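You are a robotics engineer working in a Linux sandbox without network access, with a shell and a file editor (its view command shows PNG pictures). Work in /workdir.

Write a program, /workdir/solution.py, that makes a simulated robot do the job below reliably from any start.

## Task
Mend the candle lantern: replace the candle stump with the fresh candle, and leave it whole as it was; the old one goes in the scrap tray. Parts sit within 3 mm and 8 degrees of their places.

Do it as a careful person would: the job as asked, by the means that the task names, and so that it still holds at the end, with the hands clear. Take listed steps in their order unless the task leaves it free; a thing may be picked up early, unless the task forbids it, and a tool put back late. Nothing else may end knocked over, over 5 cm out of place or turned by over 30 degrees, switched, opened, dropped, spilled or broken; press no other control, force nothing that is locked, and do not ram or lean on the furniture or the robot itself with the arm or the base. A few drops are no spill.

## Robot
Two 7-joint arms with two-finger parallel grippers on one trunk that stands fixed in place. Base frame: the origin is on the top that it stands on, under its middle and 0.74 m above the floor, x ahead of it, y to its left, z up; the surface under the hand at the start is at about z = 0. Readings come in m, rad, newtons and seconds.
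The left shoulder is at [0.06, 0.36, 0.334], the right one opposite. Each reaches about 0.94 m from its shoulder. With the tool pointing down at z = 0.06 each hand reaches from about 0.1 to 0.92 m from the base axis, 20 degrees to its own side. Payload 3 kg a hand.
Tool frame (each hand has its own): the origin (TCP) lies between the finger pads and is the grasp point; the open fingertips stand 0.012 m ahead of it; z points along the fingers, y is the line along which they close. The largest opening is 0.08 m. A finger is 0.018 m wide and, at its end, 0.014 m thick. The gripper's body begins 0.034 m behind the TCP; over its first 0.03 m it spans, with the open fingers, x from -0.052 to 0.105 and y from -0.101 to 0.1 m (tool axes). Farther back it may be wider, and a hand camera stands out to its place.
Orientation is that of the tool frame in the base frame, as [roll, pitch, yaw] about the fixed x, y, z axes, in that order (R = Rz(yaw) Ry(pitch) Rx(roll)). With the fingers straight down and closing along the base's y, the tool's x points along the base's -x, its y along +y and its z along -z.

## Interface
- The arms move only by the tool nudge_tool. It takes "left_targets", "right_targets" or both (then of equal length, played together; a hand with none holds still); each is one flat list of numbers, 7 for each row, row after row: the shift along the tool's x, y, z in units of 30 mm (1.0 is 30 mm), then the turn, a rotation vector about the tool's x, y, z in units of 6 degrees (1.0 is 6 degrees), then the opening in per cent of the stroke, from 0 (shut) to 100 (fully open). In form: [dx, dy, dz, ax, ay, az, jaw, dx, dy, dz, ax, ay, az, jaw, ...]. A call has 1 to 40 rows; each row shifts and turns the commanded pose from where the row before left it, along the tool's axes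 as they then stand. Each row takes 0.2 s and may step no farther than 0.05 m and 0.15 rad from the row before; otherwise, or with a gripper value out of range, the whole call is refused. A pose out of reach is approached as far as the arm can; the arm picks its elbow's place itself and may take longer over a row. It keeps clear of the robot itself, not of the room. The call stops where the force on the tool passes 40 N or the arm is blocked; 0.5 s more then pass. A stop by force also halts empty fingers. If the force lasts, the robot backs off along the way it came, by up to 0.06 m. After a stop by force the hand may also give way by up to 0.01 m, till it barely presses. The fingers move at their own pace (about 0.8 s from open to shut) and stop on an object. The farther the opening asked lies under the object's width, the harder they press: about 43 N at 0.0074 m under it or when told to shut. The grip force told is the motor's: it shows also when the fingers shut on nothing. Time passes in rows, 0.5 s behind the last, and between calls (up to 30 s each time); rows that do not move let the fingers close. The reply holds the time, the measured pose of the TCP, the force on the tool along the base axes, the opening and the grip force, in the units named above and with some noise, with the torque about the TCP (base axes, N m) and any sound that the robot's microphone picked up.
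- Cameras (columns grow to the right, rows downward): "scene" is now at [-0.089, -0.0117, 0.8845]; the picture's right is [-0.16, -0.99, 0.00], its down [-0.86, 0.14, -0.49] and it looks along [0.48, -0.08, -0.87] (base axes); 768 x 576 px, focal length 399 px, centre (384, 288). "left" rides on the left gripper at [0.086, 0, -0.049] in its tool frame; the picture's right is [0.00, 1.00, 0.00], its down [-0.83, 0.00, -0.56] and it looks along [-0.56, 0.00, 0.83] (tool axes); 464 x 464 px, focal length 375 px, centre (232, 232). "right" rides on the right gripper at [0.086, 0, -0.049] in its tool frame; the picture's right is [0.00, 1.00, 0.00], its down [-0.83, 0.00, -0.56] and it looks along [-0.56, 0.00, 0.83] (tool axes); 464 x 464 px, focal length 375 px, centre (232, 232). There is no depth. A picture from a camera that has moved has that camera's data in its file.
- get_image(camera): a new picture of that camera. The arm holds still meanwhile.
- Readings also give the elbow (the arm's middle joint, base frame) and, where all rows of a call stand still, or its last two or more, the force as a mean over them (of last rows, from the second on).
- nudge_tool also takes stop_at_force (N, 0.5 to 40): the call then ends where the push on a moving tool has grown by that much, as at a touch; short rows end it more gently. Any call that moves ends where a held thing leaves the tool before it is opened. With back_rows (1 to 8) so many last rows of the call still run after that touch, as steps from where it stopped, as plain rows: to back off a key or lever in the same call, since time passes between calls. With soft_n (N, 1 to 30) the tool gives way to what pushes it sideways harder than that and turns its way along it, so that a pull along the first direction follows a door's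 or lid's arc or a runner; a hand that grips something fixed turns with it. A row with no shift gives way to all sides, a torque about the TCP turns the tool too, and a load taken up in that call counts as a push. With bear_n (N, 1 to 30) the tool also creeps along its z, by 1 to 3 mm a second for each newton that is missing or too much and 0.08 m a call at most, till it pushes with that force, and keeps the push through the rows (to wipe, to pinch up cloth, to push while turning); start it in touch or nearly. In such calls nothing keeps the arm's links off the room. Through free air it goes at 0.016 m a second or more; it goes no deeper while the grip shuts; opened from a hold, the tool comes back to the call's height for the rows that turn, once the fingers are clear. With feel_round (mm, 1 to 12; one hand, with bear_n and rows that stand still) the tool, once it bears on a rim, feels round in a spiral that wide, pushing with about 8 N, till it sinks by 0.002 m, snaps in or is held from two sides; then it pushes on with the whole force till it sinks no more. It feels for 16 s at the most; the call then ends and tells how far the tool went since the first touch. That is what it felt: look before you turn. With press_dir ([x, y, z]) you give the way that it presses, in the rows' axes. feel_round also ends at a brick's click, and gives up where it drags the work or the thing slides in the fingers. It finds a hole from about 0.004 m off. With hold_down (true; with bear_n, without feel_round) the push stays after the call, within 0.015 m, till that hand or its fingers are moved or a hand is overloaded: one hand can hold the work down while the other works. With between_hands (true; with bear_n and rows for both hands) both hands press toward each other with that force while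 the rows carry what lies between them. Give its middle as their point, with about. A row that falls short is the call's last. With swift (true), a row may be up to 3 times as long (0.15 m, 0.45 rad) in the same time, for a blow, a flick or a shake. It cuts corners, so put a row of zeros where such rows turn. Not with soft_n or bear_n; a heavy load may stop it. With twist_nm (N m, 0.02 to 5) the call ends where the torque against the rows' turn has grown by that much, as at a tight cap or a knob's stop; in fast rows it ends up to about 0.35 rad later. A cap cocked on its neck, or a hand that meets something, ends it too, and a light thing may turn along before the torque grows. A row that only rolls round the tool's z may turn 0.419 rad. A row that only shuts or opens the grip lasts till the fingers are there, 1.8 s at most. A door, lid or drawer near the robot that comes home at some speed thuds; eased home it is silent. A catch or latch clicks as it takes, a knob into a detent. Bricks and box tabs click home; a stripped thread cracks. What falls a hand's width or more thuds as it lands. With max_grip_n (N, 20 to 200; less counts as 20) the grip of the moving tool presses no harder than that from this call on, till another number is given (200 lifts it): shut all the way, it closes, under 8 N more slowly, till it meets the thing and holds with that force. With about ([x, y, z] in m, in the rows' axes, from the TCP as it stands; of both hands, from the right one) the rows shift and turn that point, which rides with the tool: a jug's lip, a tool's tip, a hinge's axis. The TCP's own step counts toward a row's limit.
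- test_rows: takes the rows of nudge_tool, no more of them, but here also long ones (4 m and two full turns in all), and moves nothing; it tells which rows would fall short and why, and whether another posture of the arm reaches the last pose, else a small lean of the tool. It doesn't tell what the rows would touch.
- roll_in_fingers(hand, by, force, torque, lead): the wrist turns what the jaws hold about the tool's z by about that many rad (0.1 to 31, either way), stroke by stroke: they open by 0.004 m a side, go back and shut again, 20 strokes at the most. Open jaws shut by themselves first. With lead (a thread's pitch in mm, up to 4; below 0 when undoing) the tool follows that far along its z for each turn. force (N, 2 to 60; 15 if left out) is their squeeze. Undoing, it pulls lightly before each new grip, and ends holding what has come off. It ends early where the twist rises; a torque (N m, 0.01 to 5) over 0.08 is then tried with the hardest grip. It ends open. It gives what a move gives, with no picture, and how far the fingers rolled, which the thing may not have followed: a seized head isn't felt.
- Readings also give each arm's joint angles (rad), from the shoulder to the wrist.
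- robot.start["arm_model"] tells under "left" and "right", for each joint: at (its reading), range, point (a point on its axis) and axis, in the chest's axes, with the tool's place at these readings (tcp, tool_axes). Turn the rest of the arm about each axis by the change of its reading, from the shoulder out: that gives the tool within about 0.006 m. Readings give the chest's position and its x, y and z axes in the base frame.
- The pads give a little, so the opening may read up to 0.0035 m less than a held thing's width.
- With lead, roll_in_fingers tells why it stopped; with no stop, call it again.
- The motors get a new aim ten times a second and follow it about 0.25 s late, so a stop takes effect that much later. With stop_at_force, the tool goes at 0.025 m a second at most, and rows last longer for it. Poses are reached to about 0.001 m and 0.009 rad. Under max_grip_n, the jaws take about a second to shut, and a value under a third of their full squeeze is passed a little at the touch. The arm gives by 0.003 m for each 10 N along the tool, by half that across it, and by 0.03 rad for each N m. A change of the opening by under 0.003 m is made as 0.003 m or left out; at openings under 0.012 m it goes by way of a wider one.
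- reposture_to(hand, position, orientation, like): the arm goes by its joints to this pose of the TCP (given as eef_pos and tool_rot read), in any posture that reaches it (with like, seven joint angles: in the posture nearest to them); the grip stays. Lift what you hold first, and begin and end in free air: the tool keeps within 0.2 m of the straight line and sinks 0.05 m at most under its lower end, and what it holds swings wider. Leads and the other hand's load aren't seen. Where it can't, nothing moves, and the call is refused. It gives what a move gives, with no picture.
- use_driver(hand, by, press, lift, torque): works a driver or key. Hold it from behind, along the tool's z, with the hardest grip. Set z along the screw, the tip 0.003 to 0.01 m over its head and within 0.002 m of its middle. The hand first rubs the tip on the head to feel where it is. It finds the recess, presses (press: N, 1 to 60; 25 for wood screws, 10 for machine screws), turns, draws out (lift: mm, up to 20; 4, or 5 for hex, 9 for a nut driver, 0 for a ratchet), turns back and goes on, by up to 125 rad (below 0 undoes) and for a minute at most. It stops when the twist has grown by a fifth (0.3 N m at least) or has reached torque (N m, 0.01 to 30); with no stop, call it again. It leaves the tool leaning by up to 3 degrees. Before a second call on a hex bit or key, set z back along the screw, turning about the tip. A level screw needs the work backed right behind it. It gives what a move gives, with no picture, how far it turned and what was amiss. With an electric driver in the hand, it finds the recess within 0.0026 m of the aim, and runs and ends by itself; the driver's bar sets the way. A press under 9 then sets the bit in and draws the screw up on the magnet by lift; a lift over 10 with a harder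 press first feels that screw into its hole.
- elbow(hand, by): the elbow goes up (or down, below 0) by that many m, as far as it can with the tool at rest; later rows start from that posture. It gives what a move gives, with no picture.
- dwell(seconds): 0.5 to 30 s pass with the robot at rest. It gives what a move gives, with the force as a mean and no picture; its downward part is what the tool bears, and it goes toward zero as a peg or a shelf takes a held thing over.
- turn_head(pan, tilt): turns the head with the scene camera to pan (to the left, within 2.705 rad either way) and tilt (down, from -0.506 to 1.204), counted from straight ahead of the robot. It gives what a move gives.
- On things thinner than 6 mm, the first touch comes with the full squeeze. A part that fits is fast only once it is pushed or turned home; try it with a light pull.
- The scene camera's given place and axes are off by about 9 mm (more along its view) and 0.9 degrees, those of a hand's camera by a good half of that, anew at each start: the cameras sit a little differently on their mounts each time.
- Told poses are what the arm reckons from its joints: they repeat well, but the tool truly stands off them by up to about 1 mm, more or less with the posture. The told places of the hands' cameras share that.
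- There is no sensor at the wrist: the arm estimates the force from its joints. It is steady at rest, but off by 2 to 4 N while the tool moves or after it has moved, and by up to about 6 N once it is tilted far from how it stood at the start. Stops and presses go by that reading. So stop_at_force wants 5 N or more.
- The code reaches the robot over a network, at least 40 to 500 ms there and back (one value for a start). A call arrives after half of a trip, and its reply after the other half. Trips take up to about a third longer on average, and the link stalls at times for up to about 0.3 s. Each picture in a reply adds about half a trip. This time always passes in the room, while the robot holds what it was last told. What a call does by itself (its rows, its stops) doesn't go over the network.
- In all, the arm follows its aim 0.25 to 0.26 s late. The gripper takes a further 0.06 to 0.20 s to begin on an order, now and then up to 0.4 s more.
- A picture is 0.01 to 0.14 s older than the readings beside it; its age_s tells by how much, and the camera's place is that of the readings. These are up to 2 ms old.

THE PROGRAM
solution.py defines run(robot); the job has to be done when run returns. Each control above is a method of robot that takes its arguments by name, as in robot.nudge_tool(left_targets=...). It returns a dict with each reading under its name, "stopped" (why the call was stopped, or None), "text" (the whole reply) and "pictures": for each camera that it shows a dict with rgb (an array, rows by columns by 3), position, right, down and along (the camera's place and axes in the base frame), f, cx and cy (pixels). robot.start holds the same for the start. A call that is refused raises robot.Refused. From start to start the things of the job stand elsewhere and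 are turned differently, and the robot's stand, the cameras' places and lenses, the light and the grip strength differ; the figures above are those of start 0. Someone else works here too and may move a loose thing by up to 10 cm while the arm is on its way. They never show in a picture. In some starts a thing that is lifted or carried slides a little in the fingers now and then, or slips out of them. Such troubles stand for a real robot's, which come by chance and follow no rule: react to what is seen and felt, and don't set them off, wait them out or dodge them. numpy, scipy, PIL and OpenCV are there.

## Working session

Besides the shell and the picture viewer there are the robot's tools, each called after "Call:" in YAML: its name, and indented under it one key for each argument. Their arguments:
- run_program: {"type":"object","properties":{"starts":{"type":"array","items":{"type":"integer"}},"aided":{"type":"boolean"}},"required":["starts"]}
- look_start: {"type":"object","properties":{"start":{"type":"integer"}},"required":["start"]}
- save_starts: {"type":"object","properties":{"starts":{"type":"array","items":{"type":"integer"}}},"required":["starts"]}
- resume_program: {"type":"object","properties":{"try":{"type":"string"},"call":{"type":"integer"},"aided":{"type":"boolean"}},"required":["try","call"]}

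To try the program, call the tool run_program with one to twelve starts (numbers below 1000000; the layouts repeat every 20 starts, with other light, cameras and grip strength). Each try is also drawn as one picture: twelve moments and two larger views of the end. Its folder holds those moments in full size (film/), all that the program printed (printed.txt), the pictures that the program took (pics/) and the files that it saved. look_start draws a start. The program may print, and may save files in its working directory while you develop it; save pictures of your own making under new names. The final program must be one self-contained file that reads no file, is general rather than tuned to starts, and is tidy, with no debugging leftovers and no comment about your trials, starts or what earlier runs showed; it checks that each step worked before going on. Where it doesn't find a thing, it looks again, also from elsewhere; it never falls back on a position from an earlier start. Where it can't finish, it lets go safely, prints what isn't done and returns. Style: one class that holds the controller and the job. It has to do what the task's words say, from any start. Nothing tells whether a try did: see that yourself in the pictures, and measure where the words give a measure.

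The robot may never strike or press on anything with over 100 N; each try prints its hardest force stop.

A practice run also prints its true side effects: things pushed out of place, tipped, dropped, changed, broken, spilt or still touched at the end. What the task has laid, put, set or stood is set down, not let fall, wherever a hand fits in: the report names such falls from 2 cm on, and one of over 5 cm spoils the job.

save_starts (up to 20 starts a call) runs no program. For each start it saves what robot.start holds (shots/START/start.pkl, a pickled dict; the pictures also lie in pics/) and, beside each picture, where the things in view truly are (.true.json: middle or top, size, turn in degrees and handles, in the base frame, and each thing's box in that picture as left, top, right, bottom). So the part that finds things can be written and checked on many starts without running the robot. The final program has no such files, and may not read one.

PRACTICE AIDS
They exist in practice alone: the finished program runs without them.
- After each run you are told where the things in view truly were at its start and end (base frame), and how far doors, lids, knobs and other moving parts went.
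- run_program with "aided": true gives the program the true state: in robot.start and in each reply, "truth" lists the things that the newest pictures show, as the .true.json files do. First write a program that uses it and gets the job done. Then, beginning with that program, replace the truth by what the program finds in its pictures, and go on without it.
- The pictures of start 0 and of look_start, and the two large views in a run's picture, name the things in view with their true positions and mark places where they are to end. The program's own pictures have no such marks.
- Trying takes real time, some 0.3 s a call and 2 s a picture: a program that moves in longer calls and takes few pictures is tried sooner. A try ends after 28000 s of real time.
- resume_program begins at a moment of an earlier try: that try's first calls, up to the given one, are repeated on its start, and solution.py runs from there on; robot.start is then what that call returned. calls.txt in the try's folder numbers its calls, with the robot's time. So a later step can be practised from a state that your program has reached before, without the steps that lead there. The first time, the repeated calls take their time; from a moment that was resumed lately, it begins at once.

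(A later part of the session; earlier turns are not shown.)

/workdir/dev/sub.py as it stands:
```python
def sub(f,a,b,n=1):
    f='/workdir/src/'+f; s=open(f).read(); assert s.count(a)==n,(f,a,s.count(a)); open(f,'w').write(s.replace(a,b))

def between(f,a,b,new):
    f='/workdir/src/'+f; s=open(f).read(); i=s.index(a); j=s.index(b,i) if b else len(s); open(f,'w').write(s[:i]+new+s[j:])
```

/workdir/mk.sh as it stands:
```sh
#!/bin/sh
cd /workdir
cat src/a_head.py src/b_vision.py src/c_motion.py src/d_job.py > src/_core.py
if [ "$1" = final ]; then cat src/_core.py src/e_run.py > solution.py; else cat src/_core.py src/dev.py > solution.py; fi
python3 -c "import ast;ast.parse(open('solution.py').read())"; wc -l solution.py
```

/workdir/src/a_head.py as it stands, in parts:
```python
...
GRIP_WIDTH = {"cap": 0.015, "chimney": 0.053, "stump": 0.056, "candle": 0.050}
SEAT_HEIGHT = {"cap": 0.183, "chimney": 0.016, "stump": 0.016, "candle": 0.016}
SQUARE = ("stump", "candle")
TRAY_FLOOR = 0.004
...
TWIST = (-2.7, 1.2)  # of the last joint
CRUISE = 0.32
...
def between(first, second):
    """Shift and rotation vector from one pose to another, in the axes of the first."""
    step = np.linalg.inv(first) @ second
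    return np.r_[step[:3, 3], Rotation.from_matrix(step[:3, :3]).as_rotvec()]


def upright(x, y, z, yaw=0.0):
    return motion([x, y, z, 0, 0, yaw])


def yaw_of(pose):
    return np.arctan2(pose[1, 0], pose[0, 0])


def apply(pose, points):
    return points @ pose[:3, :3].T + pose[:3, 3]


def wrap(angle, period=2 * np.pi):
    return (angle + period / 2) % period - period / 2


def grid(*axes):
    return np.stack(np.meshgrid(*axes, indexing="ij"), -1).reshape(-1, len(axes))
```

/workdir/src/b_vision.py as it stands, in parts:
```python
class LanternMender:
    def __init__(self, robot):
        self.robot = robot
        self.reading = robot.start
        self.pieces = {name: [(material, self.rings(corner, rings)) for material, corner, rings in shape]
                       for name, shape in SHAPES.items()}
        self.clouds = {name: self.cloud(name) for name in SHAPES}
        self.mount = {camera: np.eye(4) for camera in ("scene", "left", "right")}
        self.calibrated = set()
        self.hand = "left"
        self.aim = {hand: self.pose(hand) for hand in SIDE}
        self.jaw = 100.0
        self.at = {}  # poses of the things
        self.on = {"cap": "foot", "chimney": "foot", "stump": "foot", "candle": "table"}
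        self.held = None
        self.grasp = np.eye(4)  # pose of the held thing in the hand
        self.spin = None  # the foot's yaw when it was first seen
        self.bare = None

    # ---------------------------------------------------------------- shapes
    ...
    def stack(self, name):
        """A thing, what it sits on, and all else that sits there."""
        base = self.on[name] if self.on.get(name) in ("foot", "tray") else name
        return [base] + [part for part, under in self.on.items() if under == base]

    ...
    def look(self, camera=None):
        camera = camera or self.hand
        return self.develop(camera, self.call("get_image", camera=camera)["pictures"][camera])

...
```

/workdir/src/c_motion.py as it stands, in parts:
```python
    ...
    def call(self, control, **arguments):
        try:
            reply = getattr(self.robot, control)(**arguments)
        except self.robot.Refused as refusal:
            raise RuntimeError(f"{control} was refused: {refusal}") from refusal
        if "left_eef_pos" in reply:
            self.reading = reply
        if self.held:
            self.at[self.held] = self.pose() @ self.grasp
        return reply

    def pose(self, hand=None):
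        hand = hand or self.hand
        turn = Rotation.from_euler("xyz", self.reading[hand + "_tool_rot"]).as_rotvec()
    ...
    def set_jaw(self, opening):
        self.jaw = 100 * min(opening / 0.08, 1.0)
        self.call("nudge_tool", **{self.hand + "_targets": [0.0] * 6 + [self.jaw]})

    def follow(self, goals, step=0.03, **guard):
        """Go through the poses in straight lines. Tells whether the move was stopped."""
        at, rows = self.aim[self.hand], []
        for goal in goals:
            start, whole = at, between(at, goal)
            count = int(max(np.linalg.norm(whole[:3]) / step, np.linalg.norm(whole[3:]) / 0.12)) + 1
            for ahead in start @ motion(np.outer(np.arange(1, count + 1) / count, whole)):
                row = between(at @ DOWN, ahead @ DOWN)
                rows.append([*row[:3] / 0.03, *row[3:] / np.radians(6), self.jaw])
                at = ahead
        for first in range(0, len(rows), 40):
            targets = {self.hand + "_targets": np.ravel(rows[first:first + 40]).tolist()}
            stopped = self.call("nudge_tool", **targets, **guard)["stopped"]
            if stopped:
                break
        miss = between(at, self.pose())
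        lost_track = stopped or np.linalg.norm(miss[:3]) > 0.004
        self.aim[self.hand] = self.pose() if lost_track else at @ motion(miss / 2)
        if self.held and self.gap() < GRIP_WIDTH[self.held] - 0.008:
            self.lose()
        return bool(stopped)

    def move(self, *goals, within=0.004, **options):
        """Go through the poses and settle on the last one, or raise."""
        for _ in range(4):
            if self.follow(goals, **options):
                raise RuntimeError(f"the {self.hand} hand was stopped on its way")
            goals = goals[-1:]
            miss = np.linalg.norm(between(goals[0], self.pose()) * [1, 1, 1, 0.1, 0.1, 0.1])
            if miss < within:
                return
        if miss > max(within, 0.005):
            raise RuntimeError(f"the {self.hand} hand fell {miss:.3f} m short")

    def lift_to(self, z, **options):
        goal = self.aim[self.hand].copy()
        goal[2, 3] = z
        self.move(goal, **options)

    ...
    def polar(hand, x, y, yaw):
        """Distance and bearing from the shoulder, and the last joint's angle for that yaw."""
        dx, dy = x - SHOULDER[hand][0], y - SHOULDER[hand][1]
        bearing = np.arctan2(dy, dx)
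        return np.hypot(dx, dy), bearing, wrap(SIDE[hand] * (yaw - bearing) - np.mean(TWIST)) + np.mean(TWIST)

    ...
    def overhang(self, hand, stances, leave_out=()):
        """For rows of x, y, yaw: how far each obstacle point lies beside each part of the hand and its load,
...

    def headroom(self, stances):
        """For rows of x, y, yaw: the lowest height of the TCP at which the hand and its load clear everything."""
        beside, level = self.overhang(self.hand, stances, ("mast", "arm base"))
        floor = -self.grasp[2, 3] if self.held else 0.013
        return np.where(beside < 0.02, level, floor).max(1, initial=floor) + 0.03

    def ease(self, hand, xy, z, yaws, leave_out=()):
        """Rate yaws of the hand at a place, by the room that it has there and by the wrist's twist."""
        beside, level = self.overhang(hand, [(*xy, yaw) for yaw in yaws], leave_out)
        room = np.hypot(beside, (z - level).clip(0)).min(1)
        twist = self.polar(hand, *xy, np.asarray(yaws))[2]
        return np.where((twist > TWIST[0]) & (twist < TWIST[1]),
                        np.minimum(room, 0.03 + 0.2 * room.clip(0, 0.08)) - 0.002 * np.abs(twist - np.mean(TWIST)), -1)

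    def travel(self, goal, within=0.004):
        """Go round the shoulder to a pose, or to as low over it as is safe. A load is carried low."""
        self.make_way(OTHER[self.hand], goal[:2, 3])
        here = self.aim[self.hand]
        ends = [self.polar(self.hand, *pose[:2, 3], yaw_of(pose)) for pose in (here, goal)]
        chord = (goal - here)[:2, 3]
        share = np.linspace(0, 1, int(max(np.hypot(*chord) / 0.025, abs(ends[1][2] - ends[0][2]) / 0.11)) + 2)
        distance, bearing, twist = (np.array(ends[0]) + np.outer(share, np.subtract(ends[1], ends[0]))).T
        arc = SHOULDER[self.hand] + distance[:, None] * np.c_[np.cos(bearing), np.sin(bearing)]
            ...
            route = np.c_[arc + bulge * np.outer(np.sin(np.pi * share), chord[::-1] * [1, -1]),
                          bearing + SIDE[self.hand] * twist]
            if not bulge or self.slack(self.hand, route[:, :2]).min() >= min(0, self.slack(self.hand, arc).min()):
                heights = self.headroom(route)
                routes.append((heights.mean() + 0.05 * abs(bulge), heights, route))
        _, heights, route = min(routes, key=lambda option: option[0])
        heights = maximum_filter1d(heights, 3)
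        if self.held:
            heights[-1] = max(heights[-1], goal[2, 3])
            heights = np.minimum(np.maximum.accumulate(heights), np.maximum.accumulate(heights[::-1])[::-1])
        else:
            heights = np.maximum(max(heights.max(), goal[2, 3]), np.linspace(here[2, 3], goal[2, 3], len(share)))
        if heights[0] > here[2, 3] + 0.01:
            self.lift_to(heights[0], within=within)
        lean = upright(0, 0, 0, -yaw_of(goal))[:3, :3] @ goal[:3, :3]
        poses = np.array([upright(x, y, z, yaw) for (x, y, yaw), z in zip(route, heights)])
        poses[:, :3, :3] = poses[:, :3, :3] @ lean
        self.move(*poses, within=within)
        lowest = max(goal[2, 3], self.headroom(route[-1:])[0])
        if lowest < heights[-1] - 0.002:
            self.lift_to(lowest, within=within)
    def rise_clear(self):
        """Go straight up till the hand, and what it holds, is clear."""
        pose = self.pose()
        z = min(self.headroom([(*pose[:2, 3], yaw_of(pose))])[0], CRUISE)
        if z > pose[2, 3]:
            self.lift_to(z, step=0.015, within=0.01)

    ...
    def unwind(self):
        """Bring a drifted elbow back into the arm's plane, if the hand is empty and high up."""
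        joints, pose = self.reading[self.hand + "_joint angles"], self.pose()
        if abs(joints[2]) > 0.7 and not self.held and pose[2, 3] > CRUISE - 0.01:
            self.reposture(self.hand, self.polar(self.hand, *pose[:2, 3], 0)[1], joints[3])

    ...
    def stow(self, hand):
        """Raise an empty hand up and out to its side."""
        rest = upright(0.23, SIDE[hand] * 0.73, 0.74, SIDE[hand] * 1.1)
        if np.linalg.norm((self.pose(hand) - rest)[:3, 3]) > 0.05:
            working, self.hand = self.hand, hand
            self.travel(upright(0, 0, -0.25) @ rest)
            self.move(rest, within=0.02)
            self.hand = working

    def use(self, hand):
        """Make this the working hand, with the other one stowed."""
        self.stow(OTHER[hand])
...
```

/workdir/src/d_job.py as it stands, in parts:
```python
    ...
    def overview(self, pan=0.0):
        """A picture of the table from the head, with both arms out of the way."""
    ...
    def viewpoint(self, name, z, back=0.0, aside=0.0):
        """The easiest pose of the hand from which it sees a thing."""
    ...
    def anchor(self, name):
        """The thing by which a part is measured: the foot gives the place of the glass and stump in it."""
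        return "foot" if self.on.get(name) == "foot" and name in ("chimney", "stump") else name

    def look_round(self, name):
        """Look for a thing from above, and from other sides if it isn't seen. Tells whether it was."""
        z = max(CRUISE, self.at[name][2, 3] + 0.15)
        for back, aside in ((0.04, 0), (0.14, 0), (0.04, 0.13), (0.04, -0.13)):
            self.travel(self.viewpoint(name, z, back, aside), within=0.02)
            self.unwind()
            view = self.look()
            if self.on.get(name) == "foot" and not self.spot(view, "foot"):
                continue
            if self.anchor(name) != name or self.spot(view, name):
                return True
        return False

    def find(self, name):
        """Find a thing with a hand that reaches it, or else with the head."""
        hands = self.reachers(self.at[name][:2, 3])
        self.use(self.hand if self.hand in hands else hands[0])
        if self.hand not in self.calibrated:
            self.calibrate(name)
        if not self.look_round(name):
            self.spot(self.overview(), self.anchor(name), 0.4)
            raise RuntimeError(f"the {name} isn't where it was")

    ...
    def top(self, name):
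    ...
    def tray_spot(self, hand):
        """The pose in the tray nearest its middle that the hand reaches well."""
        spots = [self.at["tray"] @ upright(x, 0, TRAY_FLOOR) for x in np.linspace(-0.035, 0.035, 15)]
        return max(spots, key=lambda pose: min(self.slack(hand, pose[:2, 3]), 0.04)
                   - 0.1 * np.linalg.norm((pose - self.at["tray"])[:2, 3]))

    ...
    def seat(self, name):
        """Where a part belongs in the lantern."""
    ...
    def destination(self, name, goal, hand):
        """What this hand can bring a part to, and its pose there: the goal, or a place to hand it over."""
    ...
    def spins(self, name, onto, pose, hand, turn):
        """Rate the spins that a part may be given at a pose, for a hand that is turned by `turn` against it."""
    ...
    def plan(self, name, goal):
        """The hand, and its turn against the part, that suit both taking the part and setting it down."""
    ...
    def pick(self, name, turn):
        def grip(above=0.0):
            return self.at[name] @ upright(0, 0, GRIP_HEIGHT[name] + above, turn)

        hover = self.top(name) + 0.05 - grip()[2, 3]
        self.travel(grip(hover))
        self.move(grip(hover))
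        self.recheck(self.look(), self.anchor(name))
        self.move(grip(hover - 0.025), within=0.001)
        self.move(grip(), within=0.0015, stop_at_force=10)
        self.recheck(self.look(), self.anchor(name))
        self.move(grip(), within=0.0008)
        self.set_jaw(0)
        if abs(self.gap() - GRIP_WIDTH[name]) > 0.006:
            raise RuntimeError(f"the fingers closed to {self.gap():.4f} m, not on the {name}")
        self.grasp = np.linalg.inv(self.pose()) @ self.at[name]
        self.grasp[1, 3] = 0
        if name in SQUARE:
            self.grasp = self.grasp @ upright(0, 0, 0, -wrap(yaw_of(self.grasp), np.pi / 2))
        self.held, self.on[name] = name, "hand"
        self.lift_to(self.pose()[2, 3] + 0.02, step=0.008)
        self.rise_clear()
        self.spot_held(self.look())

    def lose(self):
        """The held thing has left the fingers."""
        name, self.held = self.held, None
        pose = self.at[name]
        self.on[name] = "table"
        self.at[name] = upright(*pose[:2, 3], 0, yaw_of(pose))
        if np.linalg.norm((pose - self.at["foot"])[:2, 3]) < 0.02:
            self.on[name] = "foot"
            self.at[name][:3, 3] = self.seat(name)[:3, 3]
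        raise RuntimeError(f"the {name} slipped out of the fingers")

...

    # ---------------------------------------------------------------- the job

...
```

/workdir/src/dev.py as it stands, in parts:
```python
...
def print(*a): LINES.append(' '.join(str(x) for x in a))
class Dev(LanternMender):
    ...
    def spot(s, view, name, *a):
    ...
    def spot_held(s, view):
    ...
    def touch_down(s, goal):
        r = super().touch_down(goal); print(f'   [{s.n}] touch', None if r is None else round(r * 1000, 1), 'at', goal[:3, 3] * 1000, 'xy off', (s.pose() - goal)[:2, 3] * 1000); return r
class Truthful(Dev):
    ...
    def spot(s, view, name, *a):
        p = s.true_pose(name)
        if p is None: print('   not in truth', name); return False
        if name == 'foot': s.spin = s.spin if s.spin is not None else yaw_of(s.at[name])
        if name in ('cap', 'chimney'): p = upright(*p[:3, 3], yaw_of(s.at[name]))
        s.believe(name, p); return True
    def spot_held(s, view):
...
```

```bash
cd /workdir && python3 - <<'E'
import sys,re; sys.path.insert(0,'dev')
from sub import sub,between
sub('c_motion.py',"""            count = int(max(np.linalg.norm(whole[:3]) / step, np.linalg.norm(whole[3:]) / 0.12)) + 1
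""","""            hoist = (goal - start)[2, 3] * bool(self.held)
            count = int(max(np.linalg.norm(whole[:3]) / step, np.linalg.norm(whole[3:]) / 0.12, hoist / 0.009)) + 1
""")
sub('c_motion.py','"""Go through the poses in straight lines. Tells whether the move was stopped."""','"""Go through the poses in straight lines, raising a load gently. Tells whether the move was stopped."""')
sub('c_motion.py',"""        if miss > max(within, 0.005):
""","""        if miss > max(within, 0.005):
            self.blocked.append((self.hand, goals[0]))
""")
sub('a_head.py',"        self.bare = None\n","        self.bare = None  # free places on the table\n        self.handled = set()\n        self.blocked = []  # hands, each with a pose that it didn't reach\n")
between('c_motion.py','    def headroom(','    def travel(','''    def headroom(self, stances):
        """For rows of x, y, yaw: the lowest height of the TCP at which the hand and its load clear everything."""
        beside, level = self.overhang(self.hand, stances, ("mast", "arm base"))
        floor = -self.grasp[2, 3] if self.held else 0.013
        return np.where(beside < 0.025, level, floor).max(1, initial=floor) + (0.022 if self.held else 0.035)

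    def ease(self, hand, xy, z, yaws, leave_out=()):
        """Rate yaws of the hand at a place, by the room that it has there and by the wrist's twist."""
        beside, level = self.overhang(hand, [(*xy, yaw) for yaw in yaws], leave_out)
        room = np.hypot(beside, (z - level).clip(0)).min(1)
        twist = self.polar(hand, *xy, np.asarray(yaws))[2]
        ease = np.minimum(room, 0.03 + 0.2 * room.clip(0, 0.08)) - 0.002 * np.abs(twist - np.mean(TWIST))
        for tried, pose in self.blocked:
            if tried == hand and np.linalg.norm(pose[:2, 3] - xy) < 0.04:
                ease *= np.where(ease > 0, np.minimum(0.3 + np.abs(wrap(np.asarray(yaws) - yaw_of(pose))), 1), 1)
        return np.where((twist > TWIST[0]) & (twist < TWIST[1]), ease, -1)

''')
sub('c_motion.py',"""        if self.held:
            heights[-1] = max(heights[-1], goal[2, 3])
            heights = np.minimum(np.maximum.accumulate(heights), np.maximum.accumulate(heights[::-1])[::-1])
        else:
            heights = np.maximum(max(heights.max(), goal[2, 3]), np.linspace(here[2, 3], goal[2, 3], len(share)))
""","""        heights[-1] = max(heights[-1], goal[2, 3])
        if not self.held:
            heights = np.maximum(heights, np.linspace(here[2, 3], goal[2, 3], len(share)))
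        heights = np.minimum(np.maximum.accumulate(heights), np.maximum.accumulate(heights[::-1])[::-1])
""")
sub('c_motion.py',"""            self.travel(upright(0, 0, -0.25) @ rest)
            self.move(rest, within=0.02)
""","""            self.travel(upright(0, 0, -0.25) @ rest, within=0.05)
            self.move(rest, within=0.05)
""")
sub('d_job.py','''        return "foot" if self.on.get(name) == "foot" and name in ("chimney", "stump") else name''','''        return "foot" if name in ("chimney", "stump") and name not in self.handled else name''')
sub('d_job.py','''the foot gives the place of the glass and stump in it."""''','''the foot gives the place of the untouched glass and stump."""''')
between('d_job.py','    def look_round(','    def find(','''    def look_round(self, name):
        """Look for a thing from above, and from other sides if it isn't seen. Tells whether it was."""
        z = max(CRUISE, self.at[name][2, 3] + 0.15)
        for back, aside in ((0.06, 0), (0.15, 0), (0.06, 0.13), (0.06, -0.13)):
            self.travel(self.viewpoint(name, z, back, aside), within=0.1)
            self.unwind()
            view = self.look()
            if all(self.spot(view, thing) for thing in dict.fromkeys((self.stack(name)[0], self.anchor(name)))):
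                return True
        return False

''')
sub('d_job.py',"""        spots = [self.at["tray"] @ upright(x, 0, TRAY_FLOOR) for x in np.linspace(-0.035, 0.035, 15)]
""","""        spots = [upright(*spot) for spot in apply(self.at["tray"], grid(np.arange(-7, 8) * 0.005, [0], [TRAY_FLOOR]))]
""")
sub('d_job.py',"self.move(grip(), within=0.0015, stop_at_force=10)","self.move(grip(), within=0.0015, stop_at_force=14)")
sub('d_job.py',"""        self.held, self.on[name] = name, "hand"
        self.lift_to(self.pose()[2, 3] + 0.02, step=0.008)
        self.rise_clear()
""","""        self.held, self.on[name] = name, "hand"
        self.handled.add(name)
        self.rise_clear()
""")
between('d_job.py','    def lose(','    # ---------------------------------------------------------------- the job','''    def support(self, name):
        """What lies under a part, and the height at which it stands on that."""
        place = self.at[name][:3, 3]
        if np.linalg.norm((place - self.at["foot"][:3, 3])[:2]) < 0.02:
            return "foot", SEAT_HEIGHT[name] if name != "cap" or self.on["chimney"] == "foot" else 0.016
        if (np.abs(apply(np.linalg.inv(self.at["tray"]), place)[:2]) < (0.075, 0.04)).all():
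            return "tray", TRAY_FLOOR
        return "table", 0.0

    def settle(self, name):
        """Take it that a part stands upright on what lies under it."""
        self.on[name], z = self.support(name)
        self.at[name] = upright(*self.at[name][:2, 3], z, yaw_of(self.at[name]))

    def lose(self):
        """The held thing has left the fingers."""
        name, self.held = self.held, None
        self.settle(name)
        raise RuntimeError(f"the {name} slipped out of the fingers")

    def touch_down(self, goal):
        """Lower the held thing till it bears, and give how far above the goal that was."""
        for force in (8, 14):
            self.follow([upright(0, 0, -0.007) @ goal], step=0.0015, stop_at_force=force)
            above = self.pose()[2, 3] - goal[2, 3]
            if above < 0.002:
                break
        return above

    def place(self, goal):
        name = self.held
        onto, target = self.destination(name, goal, self.hand)
        spin, ease = self.spins(name, onto, target, self.hand, -yaw_of(self.grasp))
        if ease <= 0:
            onto, target = self.destination(name, "table", self.hand)
            spin, _ = self.spins(name, onto, target, self.hand, -yaw_of(self.grasp))

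        def hand_pose(above=0.0, aside=(0, 0)):
            pose = self.seat(name) if onto == "foot" else target
            return upright(*aside, above) @ pose @ upright(0, 0, 0, spin) @ np.linalg.inv(self.grasp)

        def recheck():
            view = self.look()
            self.spot_held(view)
            if onto == "foot":
                self.recheck(view, onto)

        self.travel(hand_pose(0.02))
        recheck()
        for aside in ((0, 0), (0, 0), (0.002, 0), (-0.002, 0), (0, 0.002), (0, -0.002)):
            self.move(upright(0, 0, max(self.pose()[2, 3] - hand_pose()[2, 3], 0.016)) @ hand_pose(), within=0.002)
            if onto == "foot":
                self.move(hand_pose(0.016), step=0.005, within=0.001, stop_at_force=14)
                recheck()
                self.move(hand_pose(0.014, aside), within=0.0006)
            above = self.touch_down(hand_pose(0, aside))
            if -0.005 < above < (0.002 if onto == "foot" else 0.006):
                self.release()
                return
            self.lift_to(self.pose()[2, 3] + 0.016)
            recheck()
        raise RuntimeError(f"the {name} doesn't settle on the {onto}")

    def release(self):
        name, self.held = self.held, None
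        self.settle(name)
        self.set_jaw(GRIP_WIDTH[name] + 0.016)
        self.lift_to(self.top(name) + 0.02, step=0.015)
        self.jaw = 100.0
        self.lift_to(self.top(name) + 0.07, within=0.03)

    def inspect(self, name):
        """Look where a part that was just let go has come to stand."""
        if self.on[name] == "tray":
            self.find(name)
        else:
            view = self.look()
            for thing in dict.fromkeys((self.stack(name)[0], name)):
                self.recheck(view, thing)

    def is_set(self, name, goal):
        """Whether a part that has been handled stands where it should."""
        if name not in self.handled or self.support(name)[0] != goal:
            return False
        if goal != "foot":
            return True
        miss = between(self.seat(name), self.at[name])
        return np.hypot(*miss[:2]) < 0.003 and (name not in SQUARE or abs(wrap(miss[5], np.pi / 2)) < 0.1)

    def back_off(self):
        if not self.held:
            self.set_jaw(0.08)
        self.rise_clear()

    def take(self, name, goal):
        """Pick up a part that was just seen, with the hand that suits its way to the goal."""
        hand, turn = self.plan(name, goal)
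        if hand != self.hand:
            self.use(hand)
            self.find(name)
            _, turn = self.plan(name, goal)
        if goal == "tray" == self.destination(name, goal, self.hand)[0]:
            self.find_goal(goal)
        self.pick(name, turn)

    def find_goal(self, goal):
        if not self.look_round(goal):
            if self.held:
                self.place("table")
            self.spot(self.overview(), goal, 0.4)
            raise RuntimeError(f"the {goal} isn't where it was")

    def transfer(self, name, goal):
        """Bring a part to the table, the tray or the foot."""
        for attempt in range(10):
            try:
                if attempt:
                    self.back_off()
                if not self.held:
                    self.find(name)
                    if goal != "table" and self.is_set(name, goal):
                        return
                    self.take(name, goal)
                elif goal != "table":
                    self.find_goal(goal)
                self.place(goal)
                self.inspect(name)
                if self.is_set(name, goal):
                    return
            except RuntimeError as trouble:
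                print(f"{name} to {goal}: {trouble}")
        raise RuntimeError(f"couldn't bring the {name} to the {goal}")

''')
sub('dev.py',"None if r is None else round(r * 1000, 1)","round(r * 1000, 1)")
sub('dev.py',"        if name == 'foot': s.spin = s.spin if s.spin is not None else yaw_of(s.at[name])\n","        if name == 'foot' and s.spin is None: s.at[name] = upright(*s.at[name][:3, 3], yaw_of(p)); s.at['stump'] = s.at[name] @ upright(0, 0, .016); s.spin = yaw_of(p)\n")
E
./mk.sh
```

```text
1022 solution.pyTraceback (most recent call last):
  File "<stdin>", line 12, in <module>
  File "/workdir/dev/sub.py", line 2, in sub
    f='/workdir/src/'+f; s=open(f).read(); assert s.count(a)==n,(f,a,s.count(a)); open(f,'w').write(s.replace(a,b))
                                                  ^^^^^^^^^^^^^
AssertionError: ('/workdir/src/a_head.py', '        self.bare = None\n', 0)
```

Call:
run_program:
  starts: [5,11,12,13,14,15,16,17,18,19,25,45]
  aided: true

```text
start 5: the program ran to its end; ended at 179 s after 115 calls; force stops 0; side effects: none; picture: runs/013_start5/film.png
truly, at the start (base frame, m): lantern foot middle [0.288, 0.037, 0.013], turned -98.0 degrees; fresh candle middle [0.268, 0.263, 0.032], turned -138.0 degrees; glass chimney middle [0.288, 0.037, 0.104], turned -98.0 degrees; smoke cap middle [0.288, 0.037, 0.209], turned -98.0 degrees; candle stump middle [0.288, 0.037, 0.045], turned -98.0 degrees; scrap tray top [0.26, -0.26, 0.004], turned -90.0 degrees; leaflet middle [0.575, -0.046, 0.133], turned -93.0 degrees
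truly, at the end (base frame, m): lantern foot middle [0.288, 0.037, 0.013], turned -98.0 degrees; fresh candle middle [0.268, 0.263, 0.032], turned -138.0 degrees; glass chimney middle [0.579, 0.286, 0.088], turned -102.0 degrees; smoke cap middle [0.419, 0.285, 0.026], turned -98.0 degrees; candle stump middle [0.26, -0.26, 0.033], turned 15.0 degrees; scrap tray top [0.26, -0.26, 0.004], turned -90.0 degrees; scrap tray middle [0.26, -0.26, 0.013], turned -90.0 degrees

start 11: the program ran to its end; ended at 199 s after 113 calls; force stops 0; side effects: none; picture: runs/013_start11/film.png
truly, at the start (base frame, m): lantern foot middle [0.429, 0.055, 0.013], turned -19.0 degrees; fresh candle middle [0.299, 0.194, 0.032], turned 138.0 degrees; glass chimney middle [0.429, 0.055, 0.104], turned -19.0 degrees; smoke cap middle [0.429, 0.055, 0.209], turned -19.0 degrees; candle stump middle [0.429, 0.055, 0.045], turned -19.0 degrees; scrap tray top [0.31, -0.31, 0.004], turned -90.0 degrees; leaflet middle [0.625, -0.063, 0.133], turned -91.0 degrees
truly, at the end (base frame, m): lantern foot middle [0.429, 0.055, 0.013], turned -19.0 degrees; smoke cap middle [0.286, -0.056, 0.026], turned -19.0 degrees; candle stump middle [0.311, -0.311, 0.033], turned 15.0 degrees; scrap tray top [0.31, -0.31, 0.004], turned -90.0 degrees

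start 12: the program ran to its end; ended at 187 s after 99 calls; force stops 0; side effects: lantern stump is still touched; picture: runs/013_start12/film.png
truly, at the start (base frame, m): lantern foot middle [0.353, -0.066, 0.013], turned -98.0 degrees; fresh candle middle [0.38, 0.349, 0.032], turned 177.0 degrees; glass chimney middle [0.353, -0.066, 0.104], turned -98.0 degrees; smoke cap middle [0.353, -0.066, 0.209], turned -98.0 degrees; candle stump middle [0.353, -0.066, 0.045], turned -98.0 degrees; scrap tray top [0.31, -0.31, 0.004], turned -90.0 degrees
truly, at the end (base frame, m): lantern foot middle [0.353, -0.066, 0.013], turned -98.0 degrees; fresh candle middle [0.38, 0.349, 0.032], turned 177.0 degrees; candle stump middle [0.08, 0.067, 0.111], turned -71.0 degrees

start 13: the program ran to its end; ended at 237 s after 120 calls; force stops 0; side effects: lantern stump is still touched; picture: runs/013_start13/film.png
truly, at the start (base frame, m): lantern foot middle [0.308, -0.04, 0.013], turned -93.0 degrees; fresh candle middle [0.186, 0.185, 0.032], turned -143.0 degrees; glass chimney middle [0.308, -0.04, 0.104], turned -93.0 degrees; smoke cap middle [0.308, -0.04, 0.209], turned -93.0 degrees; candle stump middle [0.308, -0.04, 0.045], turned -93.0 degrees; scrap tray top [0.31, -0.36, 0.004], turned -90.0 degrees; leaflet middle [0.525, 0.082, 0.133], turned -92.0 degrees
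truly, at the end (base frame, m): lantern foot middle [0.308, -0.04, 0.013], turned -93.0 degrees; fresh candle middle [0.186, 0.185, 0.032], turned -143.0 degrees; glass chimney middle [0.501, -0.409, 0.088], turned -93.0 degrees; smoke cap middle [0.5, -0.25, 0.026], turned -93.0 degrees; candle stump middle [0.309, -0.335, 0.232], turned -38.0 degrees; scrap tray top [0.31, -0.36, 0.004], turned -90.0 degrees; scrap tray middle [0.31, -0.36, 0.013], turned -90.0 degrees

start 14: the program ran to its end; ended at 351 s after 207 calls; force stops 0; side effects: none; picture: runs/013_start14/film.png
truly, at the start (base frame, m): lantern foot middle [0.164, -0.001, 0.013], turned -84.0 degrees; fresh candle middle [0.364, 0.265, 0.032], turned -97.0 degrees; glass chimney middle [0.164, -0.001, 0.104], turned -84.0 degrees; smoke cap middle [0.164, -0.001, 0.209], turned -84.0 degrees; candle stump middle [0.164, -0.001, 0.045], turned -84.0 degrees; scrap tray top [0.31, -0.31, 0.004], turned -90.0 degrees
truly, at the end (base frame, m): lantern foot middle [0.164, -0.001, 0.013], turned -84.0 degrees; fresh candle middle [0.165, -0.001, 0.048], turned -174.0 degrees; glass chimney middle [0.164, -0.001, 0.104], turned 0.0 degrees; smoke cap middle [0.164, -0.002, 0.209], turned -120.0 degrees; candle stump middle [0.311, -0.31, 0.033], turned -75.0 degrees; scrap tray top [0.31, -0.31, 0.004], turned -90.0 degrees

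start 15: the program ran to its end; ended at 188 s after 123 calls; force stops 0; side effects: lantern stump is still touched; picture: runs/013_start15/film.png
truly, at the start (base frame, m): lantern foot middle [0.31, -0.167, 0.013], turned -25.0 degrees; fresh candle middle [0.109, 0.17, 0.032], turned 75.0 degrees; glass chimney middle [0.31, -0.167, 0.104], turned -25.0 degrees; smoke cap middle [0.31, -0.167, 0.209], turned -25.0 degrees; candle stump middle [0.31, -0.167, 0.045], turned -25.0 degrees; leaflet middle [0.565, -0.234, 0.133], turned -83.0 degrees
truly, at the end (base frame, m): lantern foot middle [0.31, -0.167, 0.013], turned -25.0 degrees; fresh candle middle [0.109, 0.17, 0.032], turned 75.0 degrees; smoke cap middle [0.332, 0.011, 0.026], turned -25.0 degrees; candle stump middle [0.261, -0.362, 0.084], turned -81.0 degrees; scrap tray middle [0.26, -0.41, 0.013], turned -90.0 degrees; leaflet middle [0.565, -0.234, 0.133], turned -83.0 degrees

start 16: the program ran to its end; ended at 188 s after 108 calls; force stops 0; side effects: none; picture: runs/013_start16/film.png
truly, at the start (base frame, m): lantern foot middle [0.253, 0.132, 0.013], turned -114.0 degrees; fresh candle middle [0.332, 0.28, 0.032], turned 78.0 degrees; glass chimney middle [0.253, 0.132, 0.104], turned -114.0 degrees; smoke cap middle [0.253, 0.132, 0.209], turned -114.0 degrees; candle stump middle [0.253, 0.132, 0.045], turned -114.0 degrees; scrap tray top [0.31, -0.26, 0.004], turned -90.0 degrees; leaflet middle [0.613, 0.162, 0.133], turned -81.0 degrees
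truly, at the end (base frame, m): lantern foot middle [0.253, 0.132, 0.013], turned -114.0 degrees; fresh candle middle [0.332, 0.28, 0.032], turned 78.0 degrees; glass chimney middle [0.495, -0.167, 0.088], turned -114.0 degrees; smoke cap middle [0.374, -0.007, 0.026], turned -114.0 degrees; candle stump middle [0.24, 0.055, 0.041], turned -99.0 degrees; scrap tray top [0.31, -0.26, 0.004], turned -90.0 degrees; scrap tray middle [0.31, -0.26, 0.013], turned -90.0 degrees; leaflet middle [0.613, 0.162, 0.133], turned -81.0 degrees

start 17: the program ran to its end; ended at 438 s after 269 calls; force stops 0; side effects: none; picture: runs/013_start17/film.png
truly, at the start (base frame, m): lantern foot middle [0.326, 0.063, 0.013], turned -32.0 degrees; fresh candle middle [0.45, 0.389, 0.032], turned -110.0 degrees; glass chimney middle [0.326, 0.063, 0.104], turned -32.0 degrees; smoke cap middle [0.326, 0.063, 0.209], turned -32.0 degrees; candle stump middle [0.326, 0.063, 0.045], turned -32.0 degrees; scrap tray top [0.31, -0.26, 0.004], turned -90.0 degrees; leaflet middle [0.575, -0.07, 0.133], turned -103.0 degrees
truly, at the end (base frame, m): lantern foot middle [0.326, 0.063, 0.013], turned -32.0 degrees; fresh candle middle [0.326, 0.063, 0.048], turned 148.0 degrees; glass chimney middle [0.326, 0.064, 0.104], turned -1.0 degrees; smoke cap middle [0.326, 0.064, 0.209], turned -1.0 degrees; candle stump middle [0.309, -0.26, 0.033], turned 105.0 degrees; scrap tray top [0.31, -0.26, 0.004], turned -90.0 degrees; leaflet middle [0.575, -0.07, 0.133], turned -103.0 degrees

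start 18: the program ran to its end; ended at 181 s after 111 calls; force stops 0; side effects: lantern stump is still touched; picture: runs/013_start18/film.png
truly, at the start (base frame, m): lantern foot middle [0.223, 0.27, 0.013], turned -109.0 degrees; fresh candle middle [0.273, 0.013, 0.032], turned 144.0 degrees; glass chimney middle [0.223, 0.27, 0.104], turned -109.0 degrees; smoke cap middle [0.223, 0.27, 0.209], turned -109.0 degrees; candle stump middle [0.223, 0.27, 0.045], turned -109.0 degrees; scrap tray top [0.31, -0.21, 0.004], turned -90.0 degrees; leaflet middle [0.602, 0.075, 0.133], turned -71.0 degrees
truly, at the end (base frame, m): lantern foot middle [0.223, 0.27, 0.013], turned -109.0 degrees; fresh candle middle [0.273, 0.013, 0.032], turned 144.0 degrees; smoke cap middle [0.348, 0.143, 0.026], turned -109.0 degrees; candle stump middle [0.311, -0.175, 0.205], turned -44.0 degrees; scrap tray top [0.31, -0.21, 0.004], turned -90.0 degrees; scrap tray middle [0.31, -0.21, 0.013], turned -90.0 degrees; leaflet middle [0.602, 0.075, 0.133], turned -71.0 degrees

start 19: the program ran to its end; ended at 329 s after 172 calls; force stops 0; side effects: lantern stump was dropped, not set down; picture: runs/013_start19/film.png
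truly, at the start (base frame, m): lantern foot middle [0.309, 0.109, 0.013], turned -42.0 degrees; fresh candle middle [0.336, 0.259, 0.032], turned -58.0 degrees; glass chimney middle [0.309, 0.109, 0.104], turned -42.0 degrees; smoke cap middle [0.309, 0.109, 0.209], turned -42.0 degrees; candle stump middle [0.309, 0.109, 0.045], turned -42.0 degrees; scrap tray top [0.26, -0.26, 0.004], turned -90.0 degrees; leaflet middle [0.58, 0.061, 0.133], turned -95.0 degrees
truly, at the end (base frame, m): lantern foot middle [0.309, 0.109, 0.013], turned -42.0 degrees; fresh candle middle [0.336, 0.259, 0.032], turned -58.0 degrees; glass chimney middle [0.451, -0.278, 0.088], turned -42.0 degrees; smoke cap middle [0.21, -0.037, 0.026], turned -42.0 degrees; candle stump middle [0.26, -0.26, 0.033], turned -90.0 degrees; scrap tray top [0.26, -0.26, 0.004], turned -90.0 degrees; scrap tray middle [0.26, -0.26, 0.013], turned -90.0 degrees

start 25: the program ran to its end; ended at 184 s after 118 calls; force stops 0; side effects: lantern stump is still touched; picture: runs/013_start25/film.png
truly, at the start (base frame, m): lantern foot middle [0.288, 0.037, 0.013], turned -98.0 degrees; fresh candle middle [0.268, 0.263, 0.032], turned -138.0 degrees; glass chimney middle [0.288, 0.037, 0.104], turned -98.0 degrees; smoke cap middle [0.288, 0.037, 0.209], turned -98.0 degrees; candle stump middle [0.288, 0.037, 0.045], turned -98.0 degrees; scrap tray top [0.26, -0.26, 0.004], turned -90.0 degrees; leaflet middle [0.575, -0.046, 0.133], turned -93.0 degrees
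truly, at the end (base frame, m): lantern foot middle [0.288, 0.037, 0.013], turned -98.0 degrees; fresh candle middle [0.268, 0.263, 0.032], turned -138.0 degrees; smoke cap middle [0.424, 0.279, 0.026], turned -98.0 degrees; candle stump middle [0.259, -0.261, 0.233], turned 41.0 degrees; scrap tray top [0.26, -0.26, 0.004], turned -90.0 degrees; scrap tray middle [0.26, -0.26, 0.013], turned -90.0 degrees; leaflet middle [0.575, -0.046, 0.133], turned -93.0 degrees

start 45: the program ran to its end; ended at 231 s after 115 calls; force stops 0; side effects: none; picture: runs/013_start45/film.png
truly, at the start (base frame, m): lantern foot middle [0.288, 0.037, 0.013], turned -98.0 degrees; fresh candle middle [0.268, 0.263, 0.032], turned -138.0 degrees; glass chimney middle [0.288, 0.037, 0.104], turned -98.0 degrees; smoke cap middle [0.288, 0.037, 0.209], turned -98.0 degrees; candle stump middle [0.288, 0.037, 0.045], turned -98.0 degrees; scrap tray top [0.26, -0.26, 0.004], turned -90.0 degrees; leaflet middle [0.575, -0.046, 0.133], turned -93.0 degrees
truly, at the end (base frame, m): lantern foot middle [0.288, 0.037, 0.013], turned -98.0 degrees; fresh candle middle [0.268, 0.263, 0.032], turned -138.0 degrees; smoke cap middle [0.417, 0.266, 0.026], turned -98.0 degrees; candle stump middle [0.261, -0.26, 0.033], turned 15.0 degrees; scrap tray top [0.26, -0.26, 0.004], turned -90.0 degrees; scrap tray middle [0.26, -0.26, 0.013], turned -90.0 degrees
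```

```bash
cd /workdir && grep -rl "def find_goal" /tmp/bash_jobs* 2>/dev/null | head; grep -n "self.bare = None" src/*.py; grep -h "Error" runs/013*/dev.txt | sort | uniq -c; grep -E "TRUE|slipped|heard" runs/013*/dev.txt | cut -c10-170
```

```text
src/_core.py:108:        self.bare = None
src/b_vision.py:18:        self.bare = None
      9 AttributeError: 'Truthful' object has no attribute 'blocked'
start15/dev.txt:   [101] !!! TRUE SLIDE stump [ 1.2 -0.7  1.7] -> [ -0.6   5.2 -98.9] yaw -19 tilt 0 0 hand [ 264.9 -358.6  131.9] gap 0.0
start15/dev.txt:stump to tray: the stump slipped out of the fingers
start15/dev.txt:   [116] !!! TRUE MOVE stump [ 268. -363.   33.] -> [ 264. -359.   33.] yaw 30 tilt 0 0 hand [ 267.4 -363.2   27.5] gap 0.0574
start16/dev.txt:   [101] !!! TRUE SLIDE stump [-0.3 -0.6  1.7] -> [ -8.1   4.2 -41.5] yaw -19 tilt 0 44 hand [242.6  63.6  82.5] gap 0.016
start16/dev.txt:stump to tray: the stump slipped out of the fingers
start17/dev.txt:   [227] !!! TRUE SLIDE chimney [ -0.5  -0.  -69.6] -> [  1.6   0.2 -69.1] yaw 0 tilt 0 0 hand [325.   63.1 267.1] gap 0.0534
start19/dev.txt:   [117] !!! TRUE SLIDE stump [-1.  -0.5  2.2] -> [-12.6   1.9 -52.7] yaw 3 tilt 0 0 hand [314.8 -43.7  81.7] gap 0.0
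start19/dev.txt:stump to tray: the stump slipped out of the fingers
start19/dev.txt:   [135] !!! TRUE SLIDE stump [-0.1  0.4  1.9] -> [   6.6   -0.4 -112.9] yaw 8 tilt 0 0 hand [ 255.2 -227.7  145.9] gap 0.0472
start19/dev.txt:stump to tray: the stump slipped out of the fingers
start25/dev.txt:   [96] !!! TRUE SLIDE stump [0.5 0.4 2.6] -> [  0.6  -0.8 -34.2] yaw 0 tilt 0 5 hand [287.8  37.4  81.2] gap 0.0315
start25/dev.txt:stump to tray: the stump slipped out of the fingers
start5/dev.txt:   [67] !!! TRUE SLIDE chimney [ -0.5   0.3 -90. ] -> [ -1.1   0.2 -94.2] yaw -4 tilt 0 1 hand [579.6 284.8 206.2] gap 0.0534
```

```bash
cd /workdir; wc -l src/*; cat mk.sh; cat src/a_head.py
```

```text
   927 src/_core.py
    90 src/a_head.py
   239 src/b_vision.py
   198 src/c_motion.py
   400 src/d_job.py
    95 src/dev.py
     2 src/e_run.py
    29 src/x1.py
  1980 total
#!/bin/sh
cd /workdir
cat src/a_head.py src/b_vision.py src/c_motion.py src/d_job.py > src/_core.py
if [ "$1" = final ]; then cat src/_core.py src/e_run.py > solution.py; else cat src/_core.py src/dev.py > solution.py; fi
python3 -c "import ast;ast.parse(open('solution.py').read())"; wc -l solution.py
"""Mend the candle lantern: cap and chimney off, stump to the scrap tray, fresh candle in, all back on.

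Things are found by fitting the outlines of their shapes to the pictures. Poses are 4 x 4 matrices in
the base frame. A thing's origin is the middle of its underside. A hand's pose has its origin at the
TCP, with z up and x the way its camera looks.
"""
import cv2
import numpy as np
from scipy.ndimage import maximum_filter1d
from scipy.optimize import least_squares
from scipy.spatial.transform import Rotation

# Each shape is a list of convex pieces: material, corner radius, and rings of (half width, height)
# or (half length, half width, offset in y, height), all in mm.
ROUND = 1000
PAN = [("brass", 2.5, [(29, 0), (29, 17)]), ("wax", 1, [(27, 17)])]
SHAPES = {
    "foot": [("brass", ROUND, [(62, 0), (62, 11), (57, 16)]), ("brass", ROUND, [(53.5, 16), (53.5, 25)])],
    "chimney": [("glass", ROUND, [(48, 0), (48, 10), (51, 35), (52, 55), (50, 82), (27, 136)]),
                ("glass", ROUND, [(27, 136), (27, 175)])],
    "cap": [("brass", ROUND, [(22, 0), (22, 21)]), ("brass", ROUND, [(29, 8), (29, 11)]),
            ("brass", ROUND, [(29, 21), (29, 23), (18, 31), (5, 35)]),
            ("brass", ROUND, [(5, 35), (8, 39), (8, 48), (5, 52)])],
    "candle": PAN + [("wax", 1, [(25.3, 17), (25.3, 64)])],
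    "stump": PAN + [("wax", 3, [(25.3, 17), (25.3, 36)]), (None, 3, [(26, 36), (26, 58)])],
    "tray": [("steel", 12, [(100, 65, 0, 0), (100, 65, 0, 26)])],
    "leaflet": [("paper", 1, [(210, 96, 0, 0), (210, 2, 57, 265)])],
    "finger": [(None, 1, [(11, 17, 0, -13), (11, 17, 0, 25)])],
    "mast": [(None, ROUND, [(50, 0), (35, 60), (35, 500)]), (None, 1, [(30, 45, -40, 0), (30, 45, -40, 60)])],
    "arm base": [(None, ROUND, [(98, 0), (98, 500)])],
}
# Rows: yellowness, greenness and brightness, from the logarithms of red, green and blue.
TONES = np.array([[0.5, 0.5, -1], [-1, 1, 0], [1 / 3, 1 / 3, 1 / 3]], np.float32)
# Weights on these tones that make a material stand out from the table by about 1.
CONTRAST = {"brass": (2.5, 0, 0), "wax": (0, 5, 0), "steel": (-2, 0, -0.4), "paper": (-10, 0, 0),
            "glass": (-12, 12, 0)}

GRIP_HEIGHT = {"cap": 0.0485, "chimney": 0.157, "stump": 0.027, "candle": 0.038}
GRIP_WIDTH = {"cap": 0.015, "chimney": 0.053, "stump": 0.056, "candle": 0.050}
SEAT_HEIGHT = {"cap": 0.183, "chimney": 0.016, "stump": 0.016, "candle": 0.016}
SQUARE = ("stump", "candle")
TRAY_FLOOR = 0.004

REACH = (0.30, 0.78)  # from the shoulder's axis, with the fingers down
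TWIST = (-2.7, 1.2)  # of the last joint
CRUISE = 0.32
# The hand as boxes that go on upward: x from, x to, half width, underside.
HAND_BOXES = ((-0.011, 0.011, 0.056, -0.013), (-0.04, 0.04, 0.101, 0.034), (-0.105, 0.052, 0.05, 0.034))
SHOULDER = {"left": np.array([0.06, 0.36]), "right": np.array([0.06, -0.36])}
SIDE = {"left": 1, "right": -1}
OTHER = {"left": "right", "right": "left"}
DOWN = np.diag([-1.0, 1.0, -1.0, 1.0])  # between a hand's pose and its tool frame


def motion(vectors):
    """Poses from rows of a shift and a rotation vector."""
    vectors = np.asarray(vectors, float)
    poses = np.zeros(vectors.shape[:-1] + (4, 4))
    poses[..., :3, :3] = Rotation.from_rotvec(vectors[..., 3:]).as_matrix()
    poses[..., :3, 3] = vectors[..., :3]
    poses[..., 3, 3] = 1
    return poses


def between(first, second):
    """Shift and rotation vector from one pose to another, in the axes of the first."""
    step = np.linalg.inv(first) @ second
    return np.r_[step[:3, 3], Rotation.from_matrix(step[:3, :3]).as_rotvec()]


def upright(x, y, z, yaw=0.0):
    return motion([x, y, z, 0, 0, yaw])


def yaw_of(pose):
    return np.arctan2(pose[1, 0], pose[0, 0])


def apply(pose, points):
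    return points @ pose[:3, :3].T + pose[:3, 3]


def wrap(angle, period=2 * np.pi):
    return (angle + period / 2) % period - period / 2


def grid(*axes):
    return np.stack(np.meshgrid(*axes, indexing="ij"), -1).reshape(-1, len(axes))
```

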